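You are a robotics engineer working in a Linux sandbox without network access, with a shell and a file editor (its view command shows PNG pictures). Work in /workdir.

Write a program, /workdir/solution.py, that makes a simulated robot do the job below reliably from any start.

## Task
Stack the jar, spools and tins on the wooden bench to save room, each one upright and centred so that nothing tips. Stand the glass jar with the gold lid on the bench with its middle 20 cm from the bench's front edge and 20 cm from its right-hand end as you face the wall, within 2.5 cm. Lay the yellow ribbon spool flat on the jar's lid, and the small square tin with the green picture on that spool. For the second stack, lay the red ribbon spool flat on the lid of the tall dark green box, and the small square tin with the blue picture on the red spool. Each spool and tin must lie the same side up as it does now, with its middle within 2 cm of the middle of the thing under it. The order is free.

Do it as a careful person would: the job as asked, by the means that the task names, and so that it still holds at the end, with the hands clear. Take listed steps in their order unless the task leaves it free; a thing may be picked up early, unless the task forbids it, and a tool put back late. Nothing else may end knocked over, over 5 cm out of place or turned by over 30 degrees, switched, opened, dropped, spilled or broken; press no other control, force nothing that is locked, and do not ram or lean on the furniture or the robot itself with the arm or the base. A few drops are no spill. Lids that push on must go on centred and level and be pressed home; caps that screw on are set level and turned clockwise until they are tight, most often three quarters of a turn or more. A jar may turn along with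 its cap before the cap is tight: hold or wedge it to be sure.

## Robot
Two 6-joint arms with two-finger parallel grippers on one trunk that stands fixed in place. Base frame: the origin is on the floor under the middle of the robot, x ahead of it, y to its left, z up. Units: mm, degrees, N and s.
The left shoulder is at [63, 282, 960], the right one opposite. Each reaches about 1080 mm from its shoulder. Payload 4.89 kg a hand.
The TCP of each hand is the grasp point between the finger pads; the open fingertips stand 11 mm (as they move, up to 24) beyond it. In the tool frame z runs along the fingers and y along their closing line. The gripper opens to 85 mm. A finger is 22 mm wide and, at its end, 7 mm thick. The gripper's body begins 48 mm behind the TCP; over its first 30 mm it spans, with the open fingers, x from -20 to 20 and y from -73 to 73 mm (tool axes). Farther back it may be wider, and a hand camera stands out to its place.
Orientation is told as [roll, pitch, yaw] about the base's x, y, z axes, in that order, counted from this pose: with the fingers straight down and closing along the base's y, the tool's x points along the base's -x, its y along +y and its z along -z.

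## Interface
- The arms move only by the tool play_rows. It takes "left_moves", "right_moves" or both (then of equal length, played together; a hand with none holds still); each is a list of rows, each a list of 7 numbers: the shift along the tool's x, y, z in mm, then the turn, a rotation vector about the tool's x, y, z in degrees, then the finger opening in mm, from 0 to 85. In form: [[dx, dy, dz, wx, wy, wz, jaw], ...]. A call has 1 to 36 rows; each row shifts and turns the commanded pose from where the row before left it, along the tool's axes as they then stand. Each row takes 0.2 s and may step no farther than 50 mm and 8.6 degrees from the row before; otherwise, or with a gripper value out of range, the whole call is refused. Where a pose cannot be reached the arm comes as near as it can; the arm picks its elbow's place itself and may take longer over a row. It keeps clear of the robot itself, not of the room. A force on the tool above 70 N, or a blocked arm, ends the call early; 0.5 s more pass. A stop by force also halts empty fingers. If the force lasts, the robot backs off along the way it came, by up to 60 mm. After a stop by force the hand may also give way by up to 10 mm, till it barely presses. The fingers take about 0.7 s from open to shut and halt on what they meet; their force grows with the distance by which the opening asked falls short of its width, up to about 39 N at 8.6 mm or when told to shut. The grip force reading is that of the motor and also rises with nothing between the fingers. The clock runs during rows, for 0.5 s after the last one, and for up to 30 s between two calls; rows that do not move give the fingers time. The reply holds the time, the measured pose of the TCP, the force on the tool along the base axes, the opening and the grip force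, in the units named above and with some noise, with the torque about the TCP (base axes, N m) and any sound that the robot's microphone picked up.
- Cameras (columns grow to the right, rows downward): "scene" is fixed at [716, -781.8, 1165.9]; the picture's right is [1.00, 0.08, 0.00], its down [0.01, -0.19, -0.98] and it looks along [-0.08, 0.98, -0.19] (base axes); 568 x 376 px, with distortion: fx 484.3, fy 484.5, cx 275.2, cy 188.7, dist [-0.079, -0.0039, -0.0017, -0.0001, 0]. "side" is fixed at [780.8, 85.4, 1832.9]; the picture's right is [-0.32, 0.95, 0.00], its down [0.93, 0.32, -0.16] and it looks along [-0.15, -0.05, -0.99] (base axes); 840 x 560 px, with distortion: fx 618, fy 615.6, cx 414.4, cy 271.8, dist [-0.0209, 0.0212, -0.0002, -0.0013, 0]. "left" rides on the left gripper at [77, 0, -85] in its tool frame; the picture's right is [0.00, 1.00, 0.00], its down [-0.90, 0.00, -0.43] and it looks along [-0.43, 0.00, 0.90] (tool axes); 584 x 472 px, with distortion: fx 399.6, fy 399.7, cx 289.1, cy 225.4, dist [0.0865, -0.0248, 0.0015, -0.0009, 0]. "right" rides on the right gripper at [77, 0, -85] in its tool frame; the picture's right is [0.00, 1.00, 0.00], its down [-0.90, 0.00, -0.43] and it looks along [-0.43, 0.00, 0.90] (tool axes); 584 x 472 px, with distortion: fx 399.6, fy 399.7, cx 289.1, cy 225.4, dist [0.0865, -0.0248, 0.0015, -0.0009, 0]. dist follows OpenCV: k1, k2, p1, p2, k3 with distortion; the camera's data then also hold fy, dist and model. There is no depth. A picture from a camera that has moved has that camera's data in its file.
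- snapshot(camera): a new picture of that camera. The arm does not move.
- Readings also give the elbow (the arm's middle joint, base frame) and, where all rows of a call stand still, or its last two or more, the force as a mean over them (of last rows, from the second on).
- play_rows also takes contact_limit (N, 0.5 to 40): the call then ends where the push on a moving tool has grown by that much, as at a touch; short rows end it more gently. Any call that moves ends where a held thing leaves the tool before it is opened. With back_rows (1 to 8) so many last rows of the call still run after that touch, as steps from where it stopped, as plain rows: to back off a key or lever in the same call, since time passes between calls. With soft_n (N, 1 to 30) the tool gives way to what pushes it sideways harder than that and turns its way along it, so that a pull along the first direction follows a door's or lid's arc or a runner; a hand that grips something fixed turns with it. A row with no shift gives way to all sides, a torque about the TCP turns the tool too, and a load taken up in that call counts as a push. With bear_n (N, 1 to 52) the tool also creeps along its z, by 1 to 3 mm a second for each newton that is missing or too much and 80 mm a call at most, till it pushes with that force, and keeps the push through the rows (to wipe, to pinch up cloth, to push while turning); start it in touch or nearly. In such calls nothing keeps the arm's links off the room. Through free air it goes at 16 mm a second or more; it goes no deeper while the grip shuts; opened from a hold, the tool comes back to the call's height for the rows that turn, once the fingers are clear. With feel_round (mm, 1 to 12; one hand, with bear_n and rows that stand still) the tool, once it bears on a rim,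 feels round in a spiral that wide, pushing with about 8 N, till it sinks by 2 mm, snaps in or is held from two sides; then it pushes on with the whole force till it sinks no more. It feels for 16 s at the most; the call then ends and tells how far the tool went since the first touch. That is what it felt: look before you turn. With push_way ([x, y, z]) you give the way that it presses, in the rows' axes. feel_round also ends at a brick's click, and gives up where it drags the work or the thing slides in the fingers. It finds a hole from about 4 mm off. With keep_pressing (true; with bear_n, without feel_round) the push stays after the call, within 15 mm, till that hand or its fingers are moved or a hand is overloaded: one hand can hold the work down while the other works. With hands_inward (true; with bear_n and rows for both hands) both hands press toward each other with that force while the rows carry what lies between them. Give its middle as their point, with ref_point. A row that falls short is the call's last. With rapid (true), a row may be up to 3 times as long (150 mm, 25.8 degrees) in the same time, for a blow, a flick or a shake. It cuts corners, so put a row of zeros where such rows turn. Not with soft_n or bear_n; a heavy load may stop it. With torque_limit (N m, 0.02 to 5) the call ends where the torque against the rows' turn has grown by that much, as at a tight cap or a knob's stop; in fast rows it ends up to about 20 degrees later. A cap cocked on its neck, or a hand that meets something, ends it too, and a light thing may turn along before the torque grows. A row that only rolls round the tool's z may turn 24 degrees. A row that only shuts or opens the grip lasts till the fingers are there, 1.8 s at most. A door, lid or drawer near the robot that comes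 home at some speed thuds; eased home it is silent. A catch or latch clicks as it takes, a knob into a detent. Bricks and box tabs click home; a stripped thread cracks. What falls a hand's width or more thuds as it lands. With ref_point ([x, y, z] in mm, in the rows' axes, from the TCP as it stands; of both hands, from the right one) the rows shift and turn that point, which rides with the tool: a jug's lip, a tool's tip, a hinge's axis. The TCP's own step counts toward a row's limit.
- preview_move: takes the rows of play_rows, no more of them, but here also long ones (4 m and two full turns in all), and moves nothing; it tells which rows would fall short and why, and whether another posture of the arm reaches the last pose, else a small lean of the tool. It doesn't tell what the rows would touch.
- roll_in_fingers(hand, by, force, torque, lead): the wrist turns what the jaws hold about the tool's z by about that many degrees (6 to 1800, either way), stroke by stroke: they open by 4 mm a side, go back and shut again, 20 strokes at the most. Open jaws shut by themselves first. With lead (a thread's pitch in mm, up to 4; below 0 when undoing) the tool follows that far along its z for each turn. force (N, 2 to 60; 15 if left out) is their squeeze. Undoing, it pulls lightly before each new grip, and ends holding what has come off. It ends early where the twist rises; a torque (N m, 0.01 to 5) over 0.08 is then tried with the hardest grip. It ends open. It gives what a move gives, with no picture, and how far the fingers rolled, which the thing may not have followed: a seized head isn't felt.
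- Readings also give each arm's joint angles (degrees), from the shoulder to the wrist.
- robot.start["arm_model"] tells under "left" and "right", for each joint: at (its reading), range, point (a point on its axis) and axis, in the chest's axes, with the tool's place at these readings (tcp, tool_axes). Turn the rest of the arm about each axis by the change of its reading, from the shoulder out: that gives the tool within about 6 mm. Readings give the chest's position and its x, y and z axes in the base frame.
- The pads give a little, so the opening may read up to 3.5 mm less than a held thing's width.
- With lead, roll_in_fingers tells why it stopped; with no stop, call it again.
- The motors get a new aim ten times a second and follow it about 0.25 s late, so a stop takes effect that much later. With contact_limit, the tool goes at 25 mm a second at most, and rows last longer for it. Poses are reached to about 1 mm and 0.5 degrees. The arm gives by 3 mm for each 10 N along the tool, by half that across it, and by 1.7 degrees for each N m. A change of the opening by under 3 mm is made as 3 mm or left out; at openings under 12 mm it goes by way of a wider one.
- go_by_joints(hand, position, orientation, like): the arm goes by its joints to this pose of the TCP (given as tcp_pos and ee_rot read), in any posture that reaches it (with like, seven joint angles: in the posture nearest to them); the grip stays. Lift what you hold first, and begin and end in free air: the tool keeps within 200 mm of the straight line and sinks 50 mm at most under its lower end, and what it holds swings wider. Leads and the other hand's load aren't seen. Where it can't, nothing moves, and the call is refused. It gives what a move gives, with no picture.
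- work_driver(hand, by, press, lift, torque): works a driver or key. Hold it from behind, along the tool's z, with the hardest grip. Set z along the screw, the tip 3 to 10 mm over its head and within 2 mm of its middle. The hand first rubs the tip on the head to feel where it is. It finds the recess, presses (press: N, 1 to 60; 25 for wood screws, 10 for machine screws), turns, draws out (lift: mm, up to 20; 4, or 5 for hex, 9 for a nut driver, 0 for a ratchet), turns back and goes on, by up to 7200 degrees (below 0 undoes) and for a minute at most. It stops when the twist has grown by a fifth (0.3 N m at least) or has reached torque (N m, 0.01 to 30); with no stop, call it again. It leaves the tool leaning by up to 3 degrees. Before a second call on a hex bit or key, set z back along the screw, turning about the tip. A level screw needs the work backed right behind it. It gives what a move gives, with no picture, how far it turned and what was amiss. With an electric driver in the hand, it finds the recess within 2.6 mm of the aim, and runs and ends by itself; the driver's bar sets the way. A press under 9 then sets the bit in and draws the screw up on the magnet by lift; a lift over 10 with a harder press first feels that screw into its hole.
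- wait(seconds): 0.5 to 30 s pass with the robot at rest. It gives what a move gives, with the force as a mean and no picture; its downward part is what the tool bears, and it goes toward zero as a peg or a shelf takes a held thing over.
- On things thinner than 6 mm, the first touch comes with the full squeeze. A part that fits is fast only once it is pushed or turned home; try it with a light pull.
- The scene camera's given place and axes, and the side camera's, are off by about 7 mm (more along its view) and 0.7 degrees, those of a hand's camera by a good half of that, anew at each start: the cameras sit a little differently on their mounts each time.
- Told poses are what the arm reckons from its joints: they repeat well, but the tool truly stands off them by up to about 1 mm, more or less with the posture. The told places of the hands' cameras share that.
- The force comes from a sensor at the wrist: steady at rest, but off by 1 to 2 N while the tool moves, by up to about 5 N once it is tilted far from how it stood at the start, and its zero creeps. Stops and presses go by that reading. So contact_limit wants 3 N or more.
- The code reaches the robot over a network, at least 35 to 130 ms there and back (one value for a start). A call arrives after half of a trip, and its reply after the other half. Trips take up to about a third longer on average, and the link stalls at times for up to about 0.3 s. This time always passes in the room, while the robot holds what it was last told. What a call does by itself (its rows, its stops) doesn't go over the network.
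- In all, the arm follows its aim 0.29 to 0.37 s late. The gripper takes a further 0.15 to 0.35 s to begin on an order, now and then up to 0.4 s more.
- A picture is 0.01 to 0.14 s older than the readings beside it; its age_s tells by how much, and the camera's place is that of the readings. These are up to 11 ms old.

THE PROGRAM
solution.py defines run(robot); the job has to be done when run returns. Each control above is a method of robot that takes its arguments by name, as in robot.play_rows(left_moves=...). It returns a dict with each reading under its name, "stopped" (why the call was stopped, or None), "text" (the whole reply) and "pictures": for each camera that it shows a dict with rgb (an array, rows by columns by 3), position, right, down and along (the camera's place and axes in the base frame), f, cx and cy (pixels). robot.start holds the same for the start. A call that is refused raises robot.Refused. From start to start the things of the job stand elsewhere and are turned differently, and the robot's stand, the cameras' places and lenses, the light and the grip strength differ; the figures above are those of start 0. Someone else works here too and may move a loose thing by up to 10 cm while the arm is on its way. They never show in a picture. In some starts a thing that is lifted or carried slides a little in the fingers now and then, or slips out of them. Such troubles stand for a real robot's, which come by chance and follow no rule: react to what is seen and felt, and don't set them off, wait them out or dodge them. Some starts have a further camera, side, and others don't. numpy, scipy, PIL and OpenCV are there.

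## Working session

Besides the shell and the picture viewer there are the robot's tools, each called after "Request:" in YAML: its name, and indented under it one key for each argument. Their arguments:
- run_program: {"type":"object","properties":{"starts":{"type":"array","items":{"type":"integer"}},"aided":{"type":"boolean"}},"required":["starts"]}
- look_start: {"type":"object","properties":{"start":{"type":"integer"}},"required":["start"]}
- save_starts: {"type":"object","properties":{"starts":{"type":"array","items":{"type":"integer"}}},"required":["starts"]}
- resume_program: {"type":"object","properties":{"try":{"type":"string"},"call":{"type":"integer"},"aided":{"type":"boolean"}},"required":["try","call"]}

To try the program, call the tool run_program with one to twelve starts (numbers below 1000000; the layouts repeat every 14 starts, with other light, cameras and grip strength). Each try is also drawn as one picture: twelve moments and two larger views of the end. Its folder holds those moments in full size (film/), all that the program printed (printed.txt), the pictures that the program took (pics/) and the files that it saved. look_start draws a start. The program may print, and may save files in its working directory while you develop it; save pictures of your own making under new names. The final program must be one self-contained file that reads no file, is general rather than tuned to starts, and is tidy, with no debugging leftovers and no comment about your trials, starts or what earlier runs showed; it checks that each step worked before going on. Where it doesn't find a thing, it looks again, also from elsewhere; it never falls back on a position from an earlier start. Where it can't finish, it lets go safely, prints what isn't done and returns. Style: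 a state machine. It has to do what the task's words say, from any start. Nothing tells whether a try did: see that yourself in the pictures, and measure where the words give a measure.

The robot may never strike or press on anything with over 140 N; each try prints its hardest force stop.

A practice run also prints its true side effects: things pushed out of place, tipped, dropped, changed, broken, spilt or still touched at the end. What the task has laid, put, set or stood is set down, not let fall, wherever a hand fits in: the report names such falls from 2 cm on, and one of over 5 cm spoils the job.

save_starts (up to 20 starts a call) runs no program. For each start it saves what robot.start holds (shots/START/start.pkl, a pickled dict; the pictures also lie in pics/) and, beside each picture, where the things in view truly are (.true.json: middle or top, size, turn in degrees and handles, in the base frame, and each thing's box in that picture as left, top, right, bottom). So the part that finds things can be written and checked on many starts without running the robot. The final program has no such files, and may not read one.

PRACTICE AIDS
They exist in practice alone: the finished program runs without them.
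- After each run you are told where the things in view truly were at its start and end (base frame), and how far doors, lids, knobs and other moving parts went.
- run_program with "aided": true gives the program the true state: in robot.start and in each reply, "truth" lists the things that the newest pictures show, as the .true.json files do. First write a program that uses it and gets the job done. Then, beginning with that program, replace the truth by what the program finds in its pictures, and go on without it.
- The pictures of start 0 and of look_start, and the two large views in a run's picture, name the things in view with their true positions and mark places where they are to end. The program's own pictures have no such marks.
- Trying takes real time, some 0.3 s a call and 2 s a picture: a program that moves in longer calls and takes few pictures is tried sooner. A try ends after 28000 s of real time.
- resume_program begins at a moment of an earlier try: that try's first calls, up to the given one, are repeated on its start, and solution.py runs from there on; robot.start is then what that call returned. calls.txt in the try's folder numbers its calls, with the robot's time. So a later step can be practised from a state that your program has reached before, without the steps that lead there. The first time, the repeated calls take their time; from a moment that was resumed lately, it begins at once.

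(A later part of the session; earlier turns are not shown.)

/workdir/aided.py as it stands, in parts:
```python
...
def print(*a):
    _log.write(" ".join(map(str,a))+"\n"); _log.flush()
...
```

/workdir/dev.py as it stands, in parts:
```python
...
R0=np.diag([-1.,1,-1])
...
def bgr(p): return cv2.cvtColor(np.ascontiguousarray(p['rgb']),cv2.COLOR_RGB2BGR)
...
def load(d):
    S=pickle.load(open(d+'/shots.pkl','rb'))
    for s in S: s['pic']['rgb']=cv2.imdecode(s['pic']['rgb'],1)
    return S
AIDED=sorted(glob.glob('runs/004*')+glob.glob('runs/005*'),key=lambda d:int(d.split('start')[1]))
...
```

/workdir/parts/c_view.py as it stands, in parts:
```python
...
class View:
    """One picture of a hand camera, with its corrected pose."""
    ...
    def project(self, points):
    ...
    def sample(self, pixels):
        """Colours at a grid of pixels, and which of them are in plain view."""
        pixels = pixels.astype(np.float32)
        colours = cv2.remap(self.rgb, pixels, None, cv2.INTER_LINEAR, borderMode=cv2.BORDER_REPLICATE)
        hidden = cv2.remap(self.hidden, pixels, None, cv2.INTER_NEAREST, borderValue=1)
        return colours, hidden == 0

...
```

```bash
cd /workdir && cat parts/e_plan.py parts/f_motion.py
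```

```text
# ------------------------------------------------------------------ planning

TILTS = (0, 8, 15, 22, 30, 38, -8, -15, -22, -30, -38)
FINGER_ROOM = 2.0       # between the fingertips and the surface under the thing
LEAST_CLEARANCE = 2.5
EASY_CLEARANCE = 18.0
FAR_LOOK = 110.0        # how far the hand stands back for its first look
CARRY_HEIGHT = 45.0     # least height of a carried thing over the bench


@dataclass
class Scene:
    """What is known about the bench and the things on it."""
    level: float = 0.0
    corner: np.ndarray = None      # front right corner of the bench
    bench_yaw: float = 0.0
    things: dict = field(default_factory=dict)
    clutter: list = field(default_factory=list)

    def bench_point(self, from_front, from_right):
        offset = turn_z(self.bench_yaw)[:2, :2] @ [from_front, from_right]
        return np.array([*(self.corner + offset), self.level])

    def goal(self, kind):
        """Where the middle of a thing's underside belongs."""
        if SUPPORT[kind] is None:
            return self.bench_point(JAR_INSET, JAR_INSET)
        return self.things[SUPPORT[kind]].top

    def obstacles(self, *left_out):
        return [thing for thing in [*self.things.values(), *self.clutter]
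                if thing.kind not in left_out]


@dataclass
class Move:
    """One planned pick and place."""
    kind: Kind
    hand: str
    opening: float
    grasp: Pose
    release: Pose
    cost: float


def grip_width(thing, yaw):
    """The thing's width along the closing line of a hand with this heading."""
    if thing.kind.is_round:
        return 2 * thing.kind.half[0]
    return 2 * float(np.abs(turn_z(yaw - thing.yaw)[:2, 1]) @ thing.kind.half)


def grip_pose(kind, foot, width, yaw, tilt):
    """The pose that holds a thing by its middle when its underside is at foot."""
    pose = Pose(np.array(foot, float), yaw, tilt)
    if kind.shape == "jar":
        return pose.shifted(58 * UP)
    tip_height = FINGER_ROOM + 11 * abs(np.sin(np.radians(tilt)))
    crossing = (tip_height + kind.height) / 2
    beyond = (crossing - tip_height) / np.cos(np.radians(tilt))
    return pose.shifted(crossing * UP).backed_off(tip_length(width) - beyond)


def outline_points(thing):
    """Points round a thing's upright sides."""
    about = np.linspace(0, 2 * np.pi, 32, endpoint=False)
    ring = np.c_[np.cos(about), np.sin(about)]
    if not thing.kind.is_round:
        ring /= np.abs(ring).max(axis=1, keepdims=True)
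    ring = np.c_[ring * thing.kind.half, np.zeros(len(ring))] @ turn_z(thing.yaw).T
    return np.vstack([thing.foot + ring, thing.top + ring])


def clearance(arm, pose, points, obstacles):
    """Least distance of the arm, and of points that ride on its tool, from the obstacles."""
    links = arm.links(pose)
    if links is None:
        return -np.inf
    placed = pose.place(points)
    least = 100.0
    for thing in obstacles:
        least = min(least, thing.distance(links).min() - arm.LINK_RADIUS)
        if norm(thing.xy - pose.at[:2]) < 320:
            least = min(least, thing.distance(placed).min())
    return least


def safe_height(scene, kind, pose, foot):
    """The pose raised till the held thing passes over all others."""
    tallest = max(thing.top[2] for thing in scene.obstacles(kind))
    return pose.shifted(max(tallest + 25 - foot[2], 25) * UP)


def support_look(release):
    """The pose from which the camera sees the support past the held thing."""
    return release.backed_off(FAR_LOOK).shifted(-28 * release.axes[:, 0])


def pose_cost(arm, pose, others, points, obstacles):
    """How awkward it is to work at a pose, coming and going by the others."""
    if not arm.reaches(pose, *others):
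        return np.inf
    room = clearance(arm, pose, points, obstacles)
    if room < LEAST_CLEARANCE:
        return np.inf
    for other in others:
        for share in (0.3, 0.6, 1.0):
            room = min(room, clearance(arm, pose.toward(other, share), points, obstacles))
    if room < LEAST_CLEARANCE:
        return np.inf
    tight = max(EASY_CLEARANCE - room, 0)
    return tight ** 2 / 4 + abs(pose.yaw - arm.heading(pose.at)) / 15


def release_options(scene, arm, kind, foot, width, opening, tilt):
    """(cost, pose) of each heading with which a thing can be set down at foot."""
    points = hand_points(opening)
    obstacles = [thing for thing in scene.obstacles(kind) if thing.distance(foot[None])[0] > 10]
    options = []
    for turn in range(-160, 161, 20):
        pose = grip_pose(kind, foot, width, arm.heading(foot) + turn, tilt)
        others = [support_look(pose), pose.backed_off(FAR_LOOK), safe_height(scene, kind, pose, foot)]
        cost = pose_cost(arm, pose, others, points, obstacles)
        if np.isfinite(cost):
            options.append((cost, pose))
    return options


def grasp_headings(arm, thing):
    """(extra cost, heading) of the ways to close on a thing."""
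    ahead = arm.heading(thing.top)
    if thing.kind.is_round:
        return [(0, ahead + turn) for turn in range(-165, 166, 15)]
    ways = [(0, 0), (0, 180), (30, 90), (30, 270)]
    return [(cost, ahead + wrap(thing.yaw + turn - ahead)) for cost, turn in ways]


def plan_move(scene, arms, kind, foot):
    """The least awkward way to take a thing and set it down at foot, or None."""
    thing = scene.things[kind]
    obstacles = [other for other in scene.obstacles(kind) if other.top[2] > thing.foot[2] + 5]
    best = None
    for hand, arm in arms.items():
        for tilt in TILTS:
            tilt_cost = (tilt / 10) ** 2 + abs(tilt) / 10
            releases = {}
            for extra, yaw in grasp_headings(arm, thing):
                if best and tilt_cost + extra >= best.cost:
                    continue
                width = grip_width(thing, yaw)
                opening = min(OPEN, round(width + 16))
                grasp = grip_pose(kind, thing.foot, width, yaw, tilt)
                others = [grasp.backed_off(FAR_LOOK), safe_height(scene, kind, grasp, thing.foot)]
                cost = tilt_cost + extra + pose_cost(arm, grasp, others, hand_points(opening), obstacles)
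                if not np.isfinite(cost) or (best and cost >= best.cost):
                    continue
                if opening not in releases:
                    releases[opening] = release_options(scene, arm, kind, foot, width, opening, tilt)
                for release_cost, release in releases[opening]:
                    total = cost + release_cost + abs(release.yaw - yaw) / 40
                    if best is None or total < best.cost:
                        best = Move(kind, hand, opening, grasp, release, total)
    return best


def plan_route(scene, arm, start, goal, points, left_out=()):
    """Waypoints up, across and down, as low as the things in the way allow."""
    obstacles = scene.obstacles(*left_out)
    lowest = min(start.place(points)[:, 2].min() - start.at[2], goal.place(points)[:, 2].min() - goal.at[2])
    floor = scene.level + CARRY_HEIGHT - lowest
    steps = int(max(norm(goal.at - start.at) / 20, abs(goal.yaw - start.yaw) / 10)) + 2
    for z in np.arange(floor, floor + 220, 12):
        first = start.at_height(max(z, start.at[2]))
        last = goal.at_height(max(z, goal.at[2]))
        if all(clearance(arm, first.toward(last, share), points, obstacles) >= EASY_CLEARANCE
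               for share in np.linspace(0, 1, steps)):
            return [first, last, goal]
    return None


# -------------------------------------------------------------------- motion

ROWS_PER_CALL = 36


def read_axes(reading, hand):
    turn = Rotation.from_euler("xyz", reading[f"{hand}_ee_rot"], degrees=True)
    return turn.as_matrix() @ POINTING_DOWN


class Arms:
    """Moves the arms and keeps their latest readings."""

    def __init__(self, robot):
        self.robot = robot
        self.reading = robot.start
        self.models = {hand: ArmModel(hand, robot.start) for hand in HANDS}
        self.jaw = dict.fromkeys(HANDS, OPEN)
        self.yaw = dict.fromkeys(HANDS, 0.0)

    def place(self, hand):
        return np.array(self.reading[f"{hand}_tcp_pos"], float)

    def axes(self, hand):
        return read_axes(self.reading, hand)

    def gap(self, hand):
        return self.reading[f"{hand}_finger_gap"]

    def pose(self, hand):
        axes = self.axes(hand)
        yaw = np.degrees(np.arctan2(-axes[0, 1], axes[1, 1]))
        tilt = np.degrees(np.arctan2(-axes[2, 0], -axes[2, 2]))
        return Pose(self.place(hand), self.yaw[hand] + wrap(yaw - self.yaw[hand]), tilt)

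    def rows(self, hand, poses):
        """The rows that lead from the measured pose through these poses."""
        at, axes = self.place(hand), self.axes(hand)
        rows = []
        for pose in poses:
            turn = Rotation.from_matrix(axes.T @ pose.axes).as_rotvec(degrees=True)
            rows.append([float(value) for value in (*(pose.at - at) @ axes, *turn, self.jaw[hand])])
            at, axes = pose.at, pose.axes
        return rows

    def play(self, paths, **options):
        """Plays each hand's poses, one a row. Tells whether the last was reached."""
        count = max(len(poses) for poses in paths.values())
        paths = {hand: poses + poses[-1:] * (count - len(poses)) for hand, poses in paths.items()}
        for first in range(0, count, ROWS_PER_CALL):
            part = {hand: poses[first:first + ROWS_PER_CALL] for hand, poses in paths.items()}
            moves = {f"{hand}_moves": self.rows(hand, poses) for hand, poses in part.items()}
            self.reading = self.robot.play_rows(**moves, **options)
            for hand, poses in part.items():
                self.yaw[hand] = min(poses, key=lambda pose: norm(pose.at - self.place(hand))
                                     + norm(pose.axes - self.axes(hand)) * 100).yaw
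            if self.reading["stopped"]:
                return False
        return all(norm(poses[-1].at - self.place(hand)) < 6 for hand, poses in paths.items())

    def eased(self, hand, waypoints, step):
        """Poses through the waypoints that slow down toward each of them."""
        poses, start = [], self.pose(hand)
        for goal in waypoints:
            turn = np.hypot(goal.yaw - start.yaw, goal.tilt - start.tilt)
            length = max(norm(goal.at - start.at) / step, turn / 7.5)
            if length > 0.02 or goal is waypoints[-1]:
                count = int(1.5 * length) + 1
                shares = np.arange(1, count + 1) / count
                poses += [start.toward(goal, s * s * (3 - 2 * s)) for s in shares]
                start = goal
        return poses

    def go(self, hand, *waypoints, step=45.0):
        return self.play({hand: self.eased(hand, waypoints, step)})

    def go_both(self, routes):
        return self.play({hand: self.eased(hand, route, 45.0) for hand, route in routes.items()})

    def feel_toward(self, hand, goal, step, force):
        """Goes straight to a pose unless something is touched. Tells whether it was."""
        start = self.pose(hand)
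        count = int(norm(goal.at - start.at) / step) + 1
        poses = [start.toward(goal, (row + 1) / count) for row in range(count)]
        self.play({hand: poses}, contact_limit=force)
        return bool(self.reading["stopped"])

    def set_jaw(self, hand, opening):
        self.jaw[hand] = float(opening)
        self.reading = self.robot.play_rows(**{f"{hand}_moves": [[0.0] * 6 + [self.jaw[hand]]]})
```

```bash
cd /workdir && cat dev.py refcal.py aided.py mont.py
```

```text
import numpy as np, cv2, pickle
from scipy.spatial.transform import Rotation as Rot
R0=np.diag([-1.,1,-1])
def proj(p,X):
    R=np.array([p['right'],p['down'],p['along']],float)
    c=(np.asarray(X,float).reshape(-1,3)-p['position'])@R.T
    K=np.array([[p['f'],0,p['cx']],[0,p['fy'],p['cy']],[0,0,1]])
    return cv2.projectPoints(c,np.zeros(3),np.zeros(3),K,np.array(p['dist'],float))[0].reshape(-1,2)
def bgr(p): return cv2.cvtColor(np.ascontiguousarray(p['rgb']),cv2.COLOR_RGB2BGR)
def orient(yaw,tilt):
    return Rot.from_euler('z',yaw,degrees=True).as_matrix()@Rot.from_euler('y',-tilt,degrees=True).as_matrix()@R0
import glob
def load(d):
    S=pickle.load(open(d+'/shots.pkl','rb'))
    for s in S: s['pic']['rgb']=cv2.imdecode(s['pic']['rgb'],1)
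    return S
AIDED=sorted(glob.glob('runs/004*')+glob.glob('runs/005*'),key=lambda d:int(d.split('start')[1]))
H={'jar':91,'dark green box':109,'yellow spool':28,'red spool':28,'blue spool':28,'green tin':18,'blue tin':16}
def true_top(s,n):
    t=s['truth'][n]; return np.array([*t['centre'][:2],(850 if 'box' in n else t['foot_top_z'][0])+H[n]]),t['yaw']
def crop(p,top,yaw,half,px):
    a,b=np.meshgrid(np.linspace(-half,half,px),np.linspace(-half,half,px))
    R=Rot.from_euler('z',yaw,degrees=True).as_matrix()
    P=np.c_[b.ravel(),a.ravel(),0*a.ravel()]@R.T+top
    uv=proj(p,P).reshape(px,px,2).astype(np.float32)
    return cv2.remap(bgr(p),uv[...,0],uv[...,1],cv2.INTER_LINEAR)
from dev import *
exec(''.join(open(f'parts/{p}.py').read() for p in ('a_head','b_hand','c_view')))
import itertools
CH={'yellow spool':[0,0,1.],'red spool':[0,.5,.5],'blue spool':[.7,.3,0]}
def hide_fingers(v,s):
    h=s['hand']; r=s['reading']; A=Rot.from_euler('xyz',r[h+'_ee_rot'],degrees=True).as_matrix()@R0
    for b in finger_boxes(r[h+'_finger_gap']):
        v.hide(np.array(list(itertools.product(*b)),float)@A.T+r[h+'_tcp_pos'])
def sp(n,rad): c=np.array(CH[n]); return [circle_edge(rad[0],-c),circle_edge(rad[1],c),circle_edge(rad[2],-c,24)]
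if __name__=='__main__':
  out={}
  for d in AIDED:
    S=load(d)
    for h in HANDS:
        obs=[]
        for s in S:
            if s['hand']!=h or s['tag'].split()[0] not in('survey','far','near','placed','at','final'): continue
            v=View(s['pic']); hide_fingers(v,s)
            for n in CH:
                top,_=true_top(s,n); t=s['truth'][n]
                if not any(x['name']=='ribbon spool' and x['centre']==t['centre'] for x in s['seen']): continue
                if any(np.hypot(*(np.array(s['truth'][m]['centre'][:2])-top[:2]))<20 for m in('green tin','blue tin')): continue
                u=v.project(top)
                if not(30<u[0]<554 and 30<u[1]<440) or v.hidden[int(u[1]),int(u[0])]: continue
                best=None
                for dx,dy in itertools.product((-6,0,6),repeat=2):
                    x,vis,m=fit_edges([v],lambda q:[e.moved(np.eye(3),[*q,top[2]]) for e in sp(n,(36,33.3,10))],top[:2]+[dx,dy],[20,20],reaches=(max(4,5/v.pixel_size(top)),4,3))
                    if best is None or m.sum()>best[0]: best=(m.sum(),x)
                    if m.sum()>2.2: break
                x,vis,m=fit_edges([v],lambda q:[e.moved(np.eye(3),q) for e in sp(n,(36,33.3,10))],[*best[1],top[2]],[20,20,8],reaches=(6,4,3))
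                if m.sum()<1.5: continue
                tr=[trace_edge(v,e.moved(np.eye(3),x),3) for e in sp(n,(36,33.3,10))]
                obs.append((v,n,top,tr))
        def res(q):
            r=[]
            for v,n,top,tr in obs:
                v.correct(q[:6])
                for e,t in zip(sp(n,q[6:]),tr): r.append(((v.project(e.points+top)-t[0])*t[1]).sum(1)*(t[2]>3)*v.pixel_size(top))
            return np.concatenate(r)
        o=optimize.least_squares(res,[0,0,0,0,0,0,36,33.3,10],loss='soft_l1',f_scale=0.5)
        print(d[5:],h,len(obs),o.x.round(2),np.sqrt(np.mean(o.fun**2)).round(2),flush=True); out[d,h]=o.x[:6]
  pickle.dump(out,open('refcal.pkl','wb'))
import pickle
_log=open("log.txt","w")
def print(*a):
    _log.write(" ".join(map(str,a))+"\n"); _log.flush()
def run(robot):
    A=Arms(robot); shots=[]; sc=Scene(level=850.); T={}
    def classify(t):
        n=t['name']
        if n=='tack jar': return JAR
        if n=='candle box lid': return BOX
        if n=='pill box': return GREEN_TIN if t['size'][0]>51 else BLUE_TIN
        if n=='ribbon spool':
            sp=[k for k in (RED_SPOOL,YELLOW_SPOOL,BLUE_SPOOL) if k in T]
            c=np.array(t['centre'])
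            if len(sp)==3:
                if held[0] in sp and norm(c-A.place(held[1]))<25: return held[0]
                return min(sp,key=lambda k:norm(np.array(T[k]['centre'])-c))
            if min(norm(c[:2]-np.array(r)) for r in REDS)<1.5: return RED_SPOOL
            return BLUE_SPOOL if int(c[0]) in(720,770) and int(c[1]) in (300,350,400) else YELLOW_SPOOL
    REDS=[(662,183),(876,401),(715,495),(854,368),(772,123),(672,170),(712,194),(702,173),(844,3),(683,93),(705,180),(726,214),(730,109)]
    held=[None,None]
    def absorb(r,tag):
        for t in r.get('truth') or []:
            k=classify(t)
            if not k: continue
            if k in T and k is not held[0] and norm(np.array(t['centre'])-T[k]['centre'])>3: print('   MOVED',k.name,T[k]['centre'],'->',t['centre'],t['yaw'],t['tilt'],'at',tag,A.reading['time_s'],A.place('left'),A.place('right'))
            T[k]=t
            z=t['foot_top_z'][0] if k is not BOX else 850
            sc.things[k]=Thing(k,np.array([*t['centre'][:2],z+k.height]),t['yaw'])
    def snap(h,tag):
        r=robot.snapshot(camera=h); absorb(r,tag)
        shots.append(dict(tag=tag,hand=h,pic=r['pictures'][h],reading={k:v for k,v in A.reading.items() if k not in('pictures','arm_model','truth','text')},truth={k.name:dict(t) for k,t in T.items()},seen=r['truth']))
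    def note(tag,h,k):
        absorb(A.reading,tag); t=T[k]
        rel=(np.array(t['centre'])-A.place(h))@A.axes(h)
        print(f'  {tag:9s} t{A.reading["time_s"]} gap {A.gap(h)} F {A.reading[h+"_force"]} rel {rel.round(1)} c {t["centre"]} tilt {t["tilt"]} yaw {t["yaw"]}',(A.reading['stopped'] or '')[:150],[l for l in A.reading['text'].split('\n') if 'hear' in l or 'sound' in l or 'micro' in l])
    absorb(robot.start,'start')
    P=lambda x,y,z,yaw=0,tilt=0: Pose(np.array([x,y,z],float),yaw,tilt)
    for l,r in [(P(660,150,1200,-10),P(720,-400,1200,-35)),(P(640,420,1220,0),P(680,-80,1200,10)),(P(700,300,1240,-25,-8),P(620,-260,1200,0))]:
        A.go_both({'left':[l],'right':[r]}); snap('left','survey'); snap('right','survey')
    box=T[BOX]['centre']; sc.corner=np.array([box[0]-250,box[1]-600.])
    REST={'left':P(480,480,1150),'right':P(480,-480,1150)}
    A.go_both({h:[REST[h]] for h in HANDS})
    last=None
    def travel(h,goal,pts,left_out=(),step=45):
        route=plan_route(sc,A.models[h],A.pose(h),goal,pts,left_out)
        if route is None: print('no route'); route=[goal]
        return A.go(h,*route,step=step)
    for k in SUPPORT:
      for attempt in range(4):
        m=plan_move(sc,A.models,k,sc.goal(k))
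        if m is None: print('no plan',k.name); break
        h=m.hand; print(k.name,h,m.grasp,m.release,m.opening)
        if last and last!=h: A.jaw[last]=OPEN; travel(last,REST[last],hand_points(OPEN))
        last=h; A.jaw[h]=m.opening; was=sc.things[k].top.copy()
        travel(h,m.grasp.backed_off(FAR_LOOK),hand_points(m.opening)); snap(h,'far '+k.name)
        if norm(sc.things[k].top-was)>2: continue
        A.go(h,m.grasp.backed_off(k.height+14 if k is not JAR else 62)); snap(h,'near '+k.name)
        if norm(sc.things[k].top-was)>2: A.go(h,m.grasp.backed_off(FAR_LOOK)); continue
        A.feel_toward(h,m.grasp,5,6); snap(h,'at '+k.name); note('at',h,k)
        if norm(sc.things[k].top-was)>2: A.go(h,m.grasp.backed_off(FAR_LOOK)); continue
        held[:]=k,h
        A.set_jaw(h,0); note('shut',h,k)
        pts=np.vstack([hand_points(m.opening),(outline_points(sc.things[k])-A.place(h))@A.axes(h)])
        A.go(h,A.pose(h).shifted(15*UP),step=10); snap(h,'lifted '+k.name); note('lifted',h,k)
        def lost():
            if A.gap(h)<30:
                print('   LOST'); held[0]=None; A.jaw[h]=OPEN; snap(h,'lost'); A.go(h,A.pose(h).at_height(1080)); snap(h,'lost'); snap('scene','lost'); note('lost',h,k); return True
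        if lost(): continue
        travel(h,support_look(m.release) if k is not JAR else m.release.shifted(45*UP),pts,(k,),30); snap(h,'support '+k.name); note('carried',h,k)
        if lost(): continue
        off=sc.goal(k)-sc.things[k].foot
        tgt=A.pose(h).shifted(off)
        A.go(h,tgt.shifted(14*UP),step=25); snap(h,'over '+k.name); note('over',h,k)
        if lost(): continue
        A.feel_toward(h,tgt.shifted(-10*UP),1.5,4); note('touch',h,k); print('     dz',(A.place(h)-tgt.at).round(1))
        A.set_jaw(h,m.opening); snap(h,'opened '+k.name); note('opened',h,k)
        held[0]=None
        A.go(h,A.pose(h).backed_off(FAR_LOOK),step=25); snap(h,'placed '+k.name); note('placed',h,k)
        break
    A.jaw[last]=OPEN; travel(last,REST[last],hand_points(OPEN))
    for h,k in (('right',JAR),('left',BOX)):
        g=sc.things[k].top; A.go(h,P(g[0]-170,g[1],1180)); snap(h,'final'); A.go(h,REST[h])
    for k in SUPPORT: print('RESULT',k.name,(sc.things[k].foot-sc.goal(k)).round(1),T[k]['tilt'])
    for s in shots: s['pic']=dict(s['pic']); s['pic']['rgb']=cv2.imencode('.png',np.ascontiguousarray(s['pic']['rgb']))[1]
    pickle.dump(shots,open('shots.pkl','wb'))
import pickle, sys, cv2, numpy as np
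def mont(cam, starts, cols, scale, out):
    ims=[]
    for s in starts:
        d=pickle.load(open(f'shots/{s}/start.pkl','rb'))
        if cam not in d['pictures']: continue
        im=cv2.cvtColor(np.ascontiguousarray(d['pictures'][cam]['rgb']),cv2.COLOR_RGB2BGR)
        im=cv2.resize(im,None,fx=scale,fy=scale,interpolation=cv2.INTER_AREA)
        cv2.putText(im,str(s),(5,25),0,0.8,(0,255,255),2)
        ims.append(im)
    h=max(i.shape[0] for i in ims); w=max(i.shape[1] for i in ims)
    rows=(len(ims)+cols-1)//cols
    M=np.zeros((rows*h,cols*w,3),np.uint8)
    for k,i in enumerate(ims):
        M[k//cols*h:k//cols*h+i.shape[0],k%cols*w:k%cols*w+i.shape[1]]=i
    cv2.imwrite(out,M)
if __name__=='__main__':
    mont('side',range(1,7),2,1,'view/side_a.png')
    mont('side',range(7,13),2,1,'view/side_b.png')
    mont('scene',range(0,12),3,1,'view/scene_a.png')
    mont('left',range(0,9),3,1,'view/left_a.png')
    mont('right',range(0,9),3,1,'view/right_a.png')
```

View /workdir/start0/pics/000_side.png

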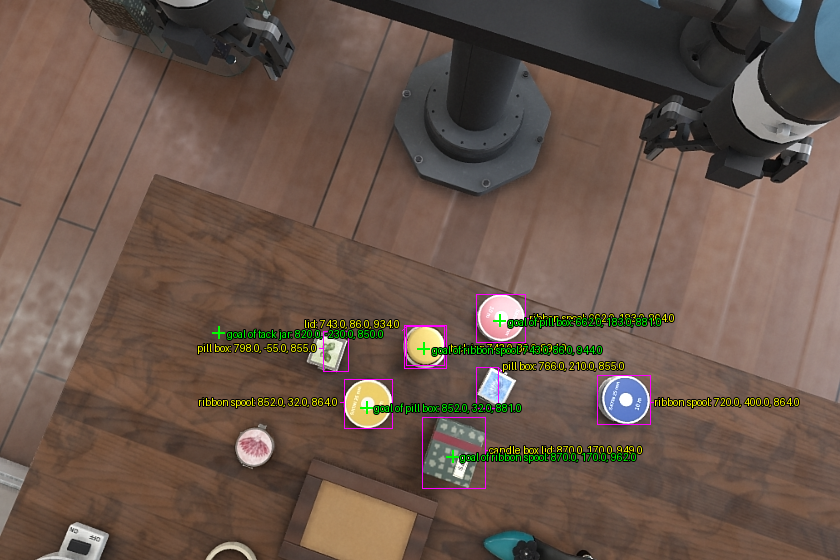

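```bash
cd /workdir && cat > /tmp/m1.py <<'EOF'
from dev import *
S=load(AIDED[0])
print([ (i,s['tag'],s['hand']) for i,s in enumerate(S)])
ims=[bgr(s['pic']) for s in S[:6]]
M=np.vstack([np.hstack(ims[0::2]),np.hstack(ims[1::2])])
cv2.imwrite('view/a.png',M)
print(S[0]['pic'].keys()); print(S[0]['reading'])
import pickle
d=pickle.load(open('shots/0/start.pkl','rb')); print(d.keys()); print({k:v for k,v in d['pictures']['scene'].items() if k!='rgb'})
EOF
PYTHONPATH=. python3 /tmp/m1.py
```

```text
Traceback (most recent call last):
  File "/tmp/m1.py", line 1, in <module>
    from dev import *
  File "/workdir/dev.py", line 1, in <module>
    import numpy as np, cv2, pickle
ModuleNotFoundError: No module named 'cv2'
```

View /workdir/view/a.png

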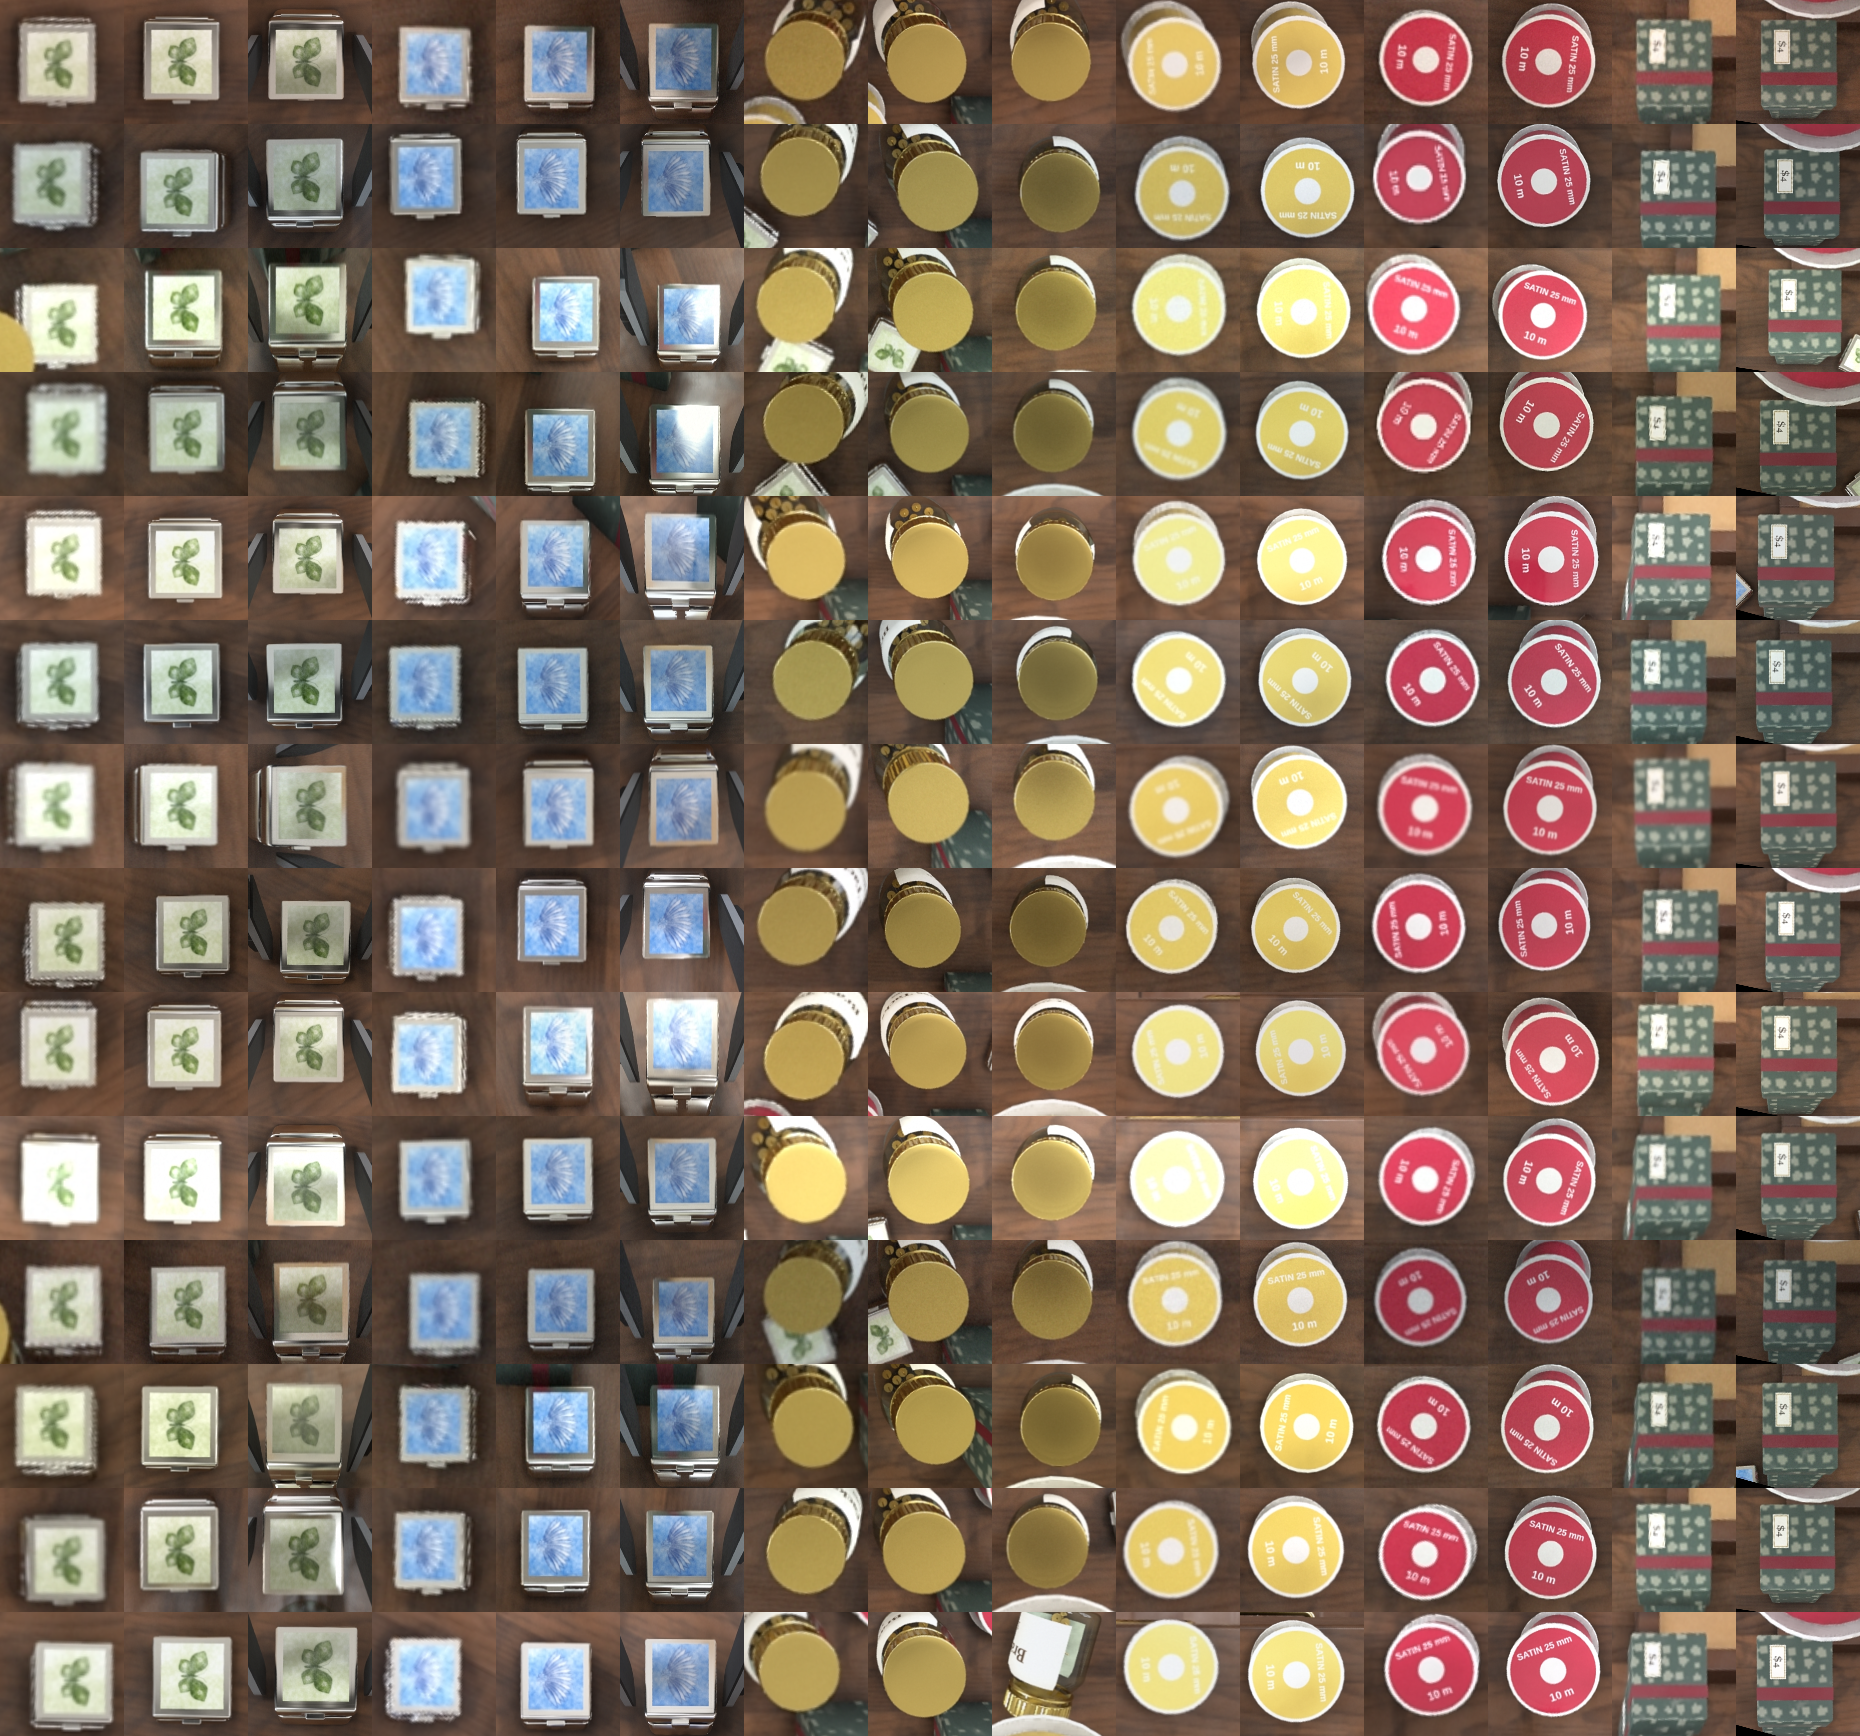

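```bash
cd /workdir && echo $PYTHONPATH && cp /tmp/m1.py t_m1.py && python3 t_m1.py
```

```text
[(0, 'survey', 'left'), (1, 'survey', 'right'), (2, 'survey', 'left'), (3, 'survey', 'right'), (4, 'survey', 'left'), (5, 'survey', 'right'), (6, 'far jar', 'right'), (7, 'near jar', 'right'), (8, 'at jar', 'right'), (9, 'lifted jar', 'right'), (10, 'support jar', 'right'), (11, 'over jar', 'right'), (12, 'opened jar', 'right'), (13, 'placed jar', 'right'), (14, 'far yellow spool', 'right'), (15, 'near yellow spool', 'right'), (16, 'at yellow spool', 'right'), (17, 'lifted yellow spool', 'right'), (18, 'support yellow spool', 'right'), (19, 'over yellow spool', 'right'), (20, 'opened yellow spool', 'right'), (21, 'placed yellow spool', 'right'), (22, 'far red spool', 'left'), (23, 'near red spool', 'left'), (24, 'at red spool', 'left'), (25, 'lifted red spool', 'left'), (26, 'support red spool', 'left'), (27, 'over red spool', 'left'), (28, 'opened red spool', 'left'), (29, 'placed red spool', 'left'), (30, 'far green tin', 'right'), (31, 'near green tin', 'right'), (32, 'at green tin', 'right'), (33, 'lifted green tin', 'right'), (34, 'support green tin', 'right'), (35, 'over green tin', 'right'), (36, 'opened green tin', 'right'), (37, 'placed green tin', 'right'), (38, 'far blue tin', 'left'), (39, 'near blue tin', 'left'), (40, 'at blue tin', 'left'), (41, 'lifted blue tin', 'left'), (42, 'support blue tin', 'left'), (43, 'over blue tin', 'left'), (44, 'opened blue tin', 'left'), (45, 'placed blue tin', 'left'), (46, 'final', 'right'), (47, 'final', 'left')]
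dict_keys(['position', 'right', 'down', 'along', 'f', 'cx', 'cy', 'fy', 'dist', 'model', 'age_s', 'rgb'])
{'stopped': None, 'time_s': 2.8, 'left_tcp_pos': [659.5, 150.0, 1200.1], 'left_ee_rot': [0.2, 0.1, -9.9], 'left_force': [-0.5, 0.8, -0.4], 'left_moment': [-0.1, -0.07, 0.01], 'left_finger_gap': 85.3, 'left_finger_force': 0.0, 'left_joint angles': [12.6, 22.5, 0.0, 54.3, 76.7, 90.2, 2.7], 'left_elbow': [217.0, 378.1, 1353.1], 'right_tcp_pos': [719.8, -399.5, 1199.4], 'right_ee_rot': [0.0, 0.3, -34.8], 'right_force': [0.0, 0.2, 0.1], 'right_moment': [-0.04, 0.01, 0.0], 'right_finger_gap': 85.3, 'right_finger_force': 0.0, 'right_joint angles': [-10.0, 23.0, 0.0, 53.7, 76.4, 89.8, 24.8], 'right_elbow': [224.9, -441.9, 1351.2], "left joints allow a turn about the tool's z of": [170.0, -170.0], "right joints allow a turn about the tool's z of": [150.0, -200.0], 'chest position': [0.1, -0.2, 960.1], 'chest axes': [[1.0, 0.0, 0.0], [0.0, 1.0, 0.0], [0.0, 0.0, 1.0]]}
dict_keys(['stopped', 'text', 'time_s', 'left_tcp_pos', 'left_ee_rot', 'left_force', 'left_moment', 'left_finger_gap', 'left_finger_force', 'left_joint angles', 'left_elbow', 'right_tcp_pos', 'right_ee_rot', 'right_force', 'right_moment', 'right_finger_gap', 'right_finger_force', 'right_joint angles', 'right_elbow', 'chest position', 'chest axes', 'pictures', 'arm_model'])
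{'position': array([ 716. , -781.8, 1165.9]), 'right': array([0.997 , 0.0774, 0.    ]), 'down': array([ 0.0145, -0.187 , -0.9822]), 'along': array([-0.0761,  0.9793, -0.1876]), 'f': 484.3, 'cx': 275.2, 'cy': 188.7, 'fy': 484.5, 'dist': array([-0.079 , -0.0039, -0.0017, -0.0001,  0.    ]), 'model': 'radial', 'age_s': 0.085}
```

View /workdir/view/a.png

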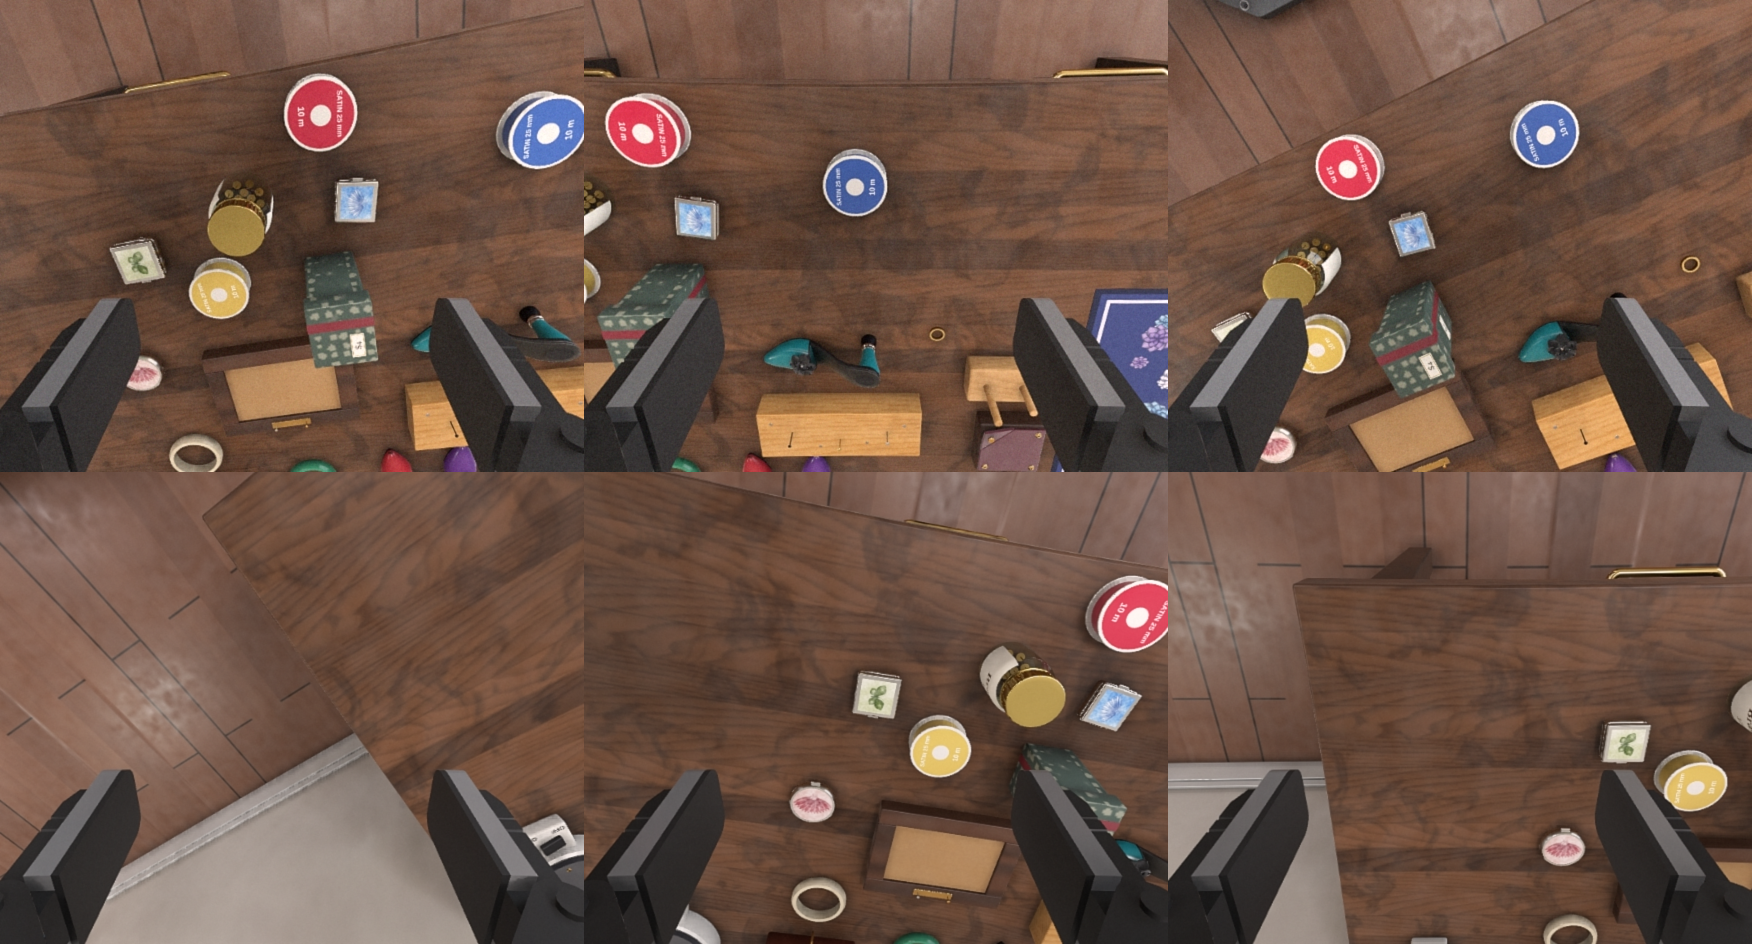

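```bash
cd /workdir && cat > t_m2.py <<'EOF'
from dev import *
exec(''.join(open(f'parts/{p}.py').read() for p in ('a_head','b_hand','c_view')))
cal=pickle.load(open('refcal.pkl','rb'))
rows=[]
for d in AIDED[:14:2]:
    S=load(d); row=[]
    for s in S[:2]:
        h=s['hand']; r=s['reading']; A=Rot.from_euler('xyz',r[h+'_ee_rot'],degrees=True).as_matrix()@R0
        v=View(s['pic'],cal[d,h])
        for side in (-1,1):
            ys=side*np.arange(32,60,0.125); zs=np.arange(-38,18,0.125)
            Z,Y=np.meshgrid(zs,ys)
            P=np.stack([np.full(Y.shape,11.),Y,Z],-1)@A.T+r[h+'_tcp_pos']
            im,_=v.sample(v.project(P)); im=np.clip(im*1.6,0,255).astype(np.uint8)[...,::-1].copy()
            for y in (42.5,50): cv2.line(im,(0,int((y-32)*8)),(20,int((y-32)*8)),(0,255,0),1)
            for z in (-26.5,0,11): cv2.line(im,(int((z+38)*8),0),(int((z+38)*8),20),(0,255,0),1)
            row.append(im)
    rows.append(np.hstack(row))
cv2.imwrite('view/a.png',np.vstack(rows))
EOF
python3 t_m2.py
```

```text
(no output)
```

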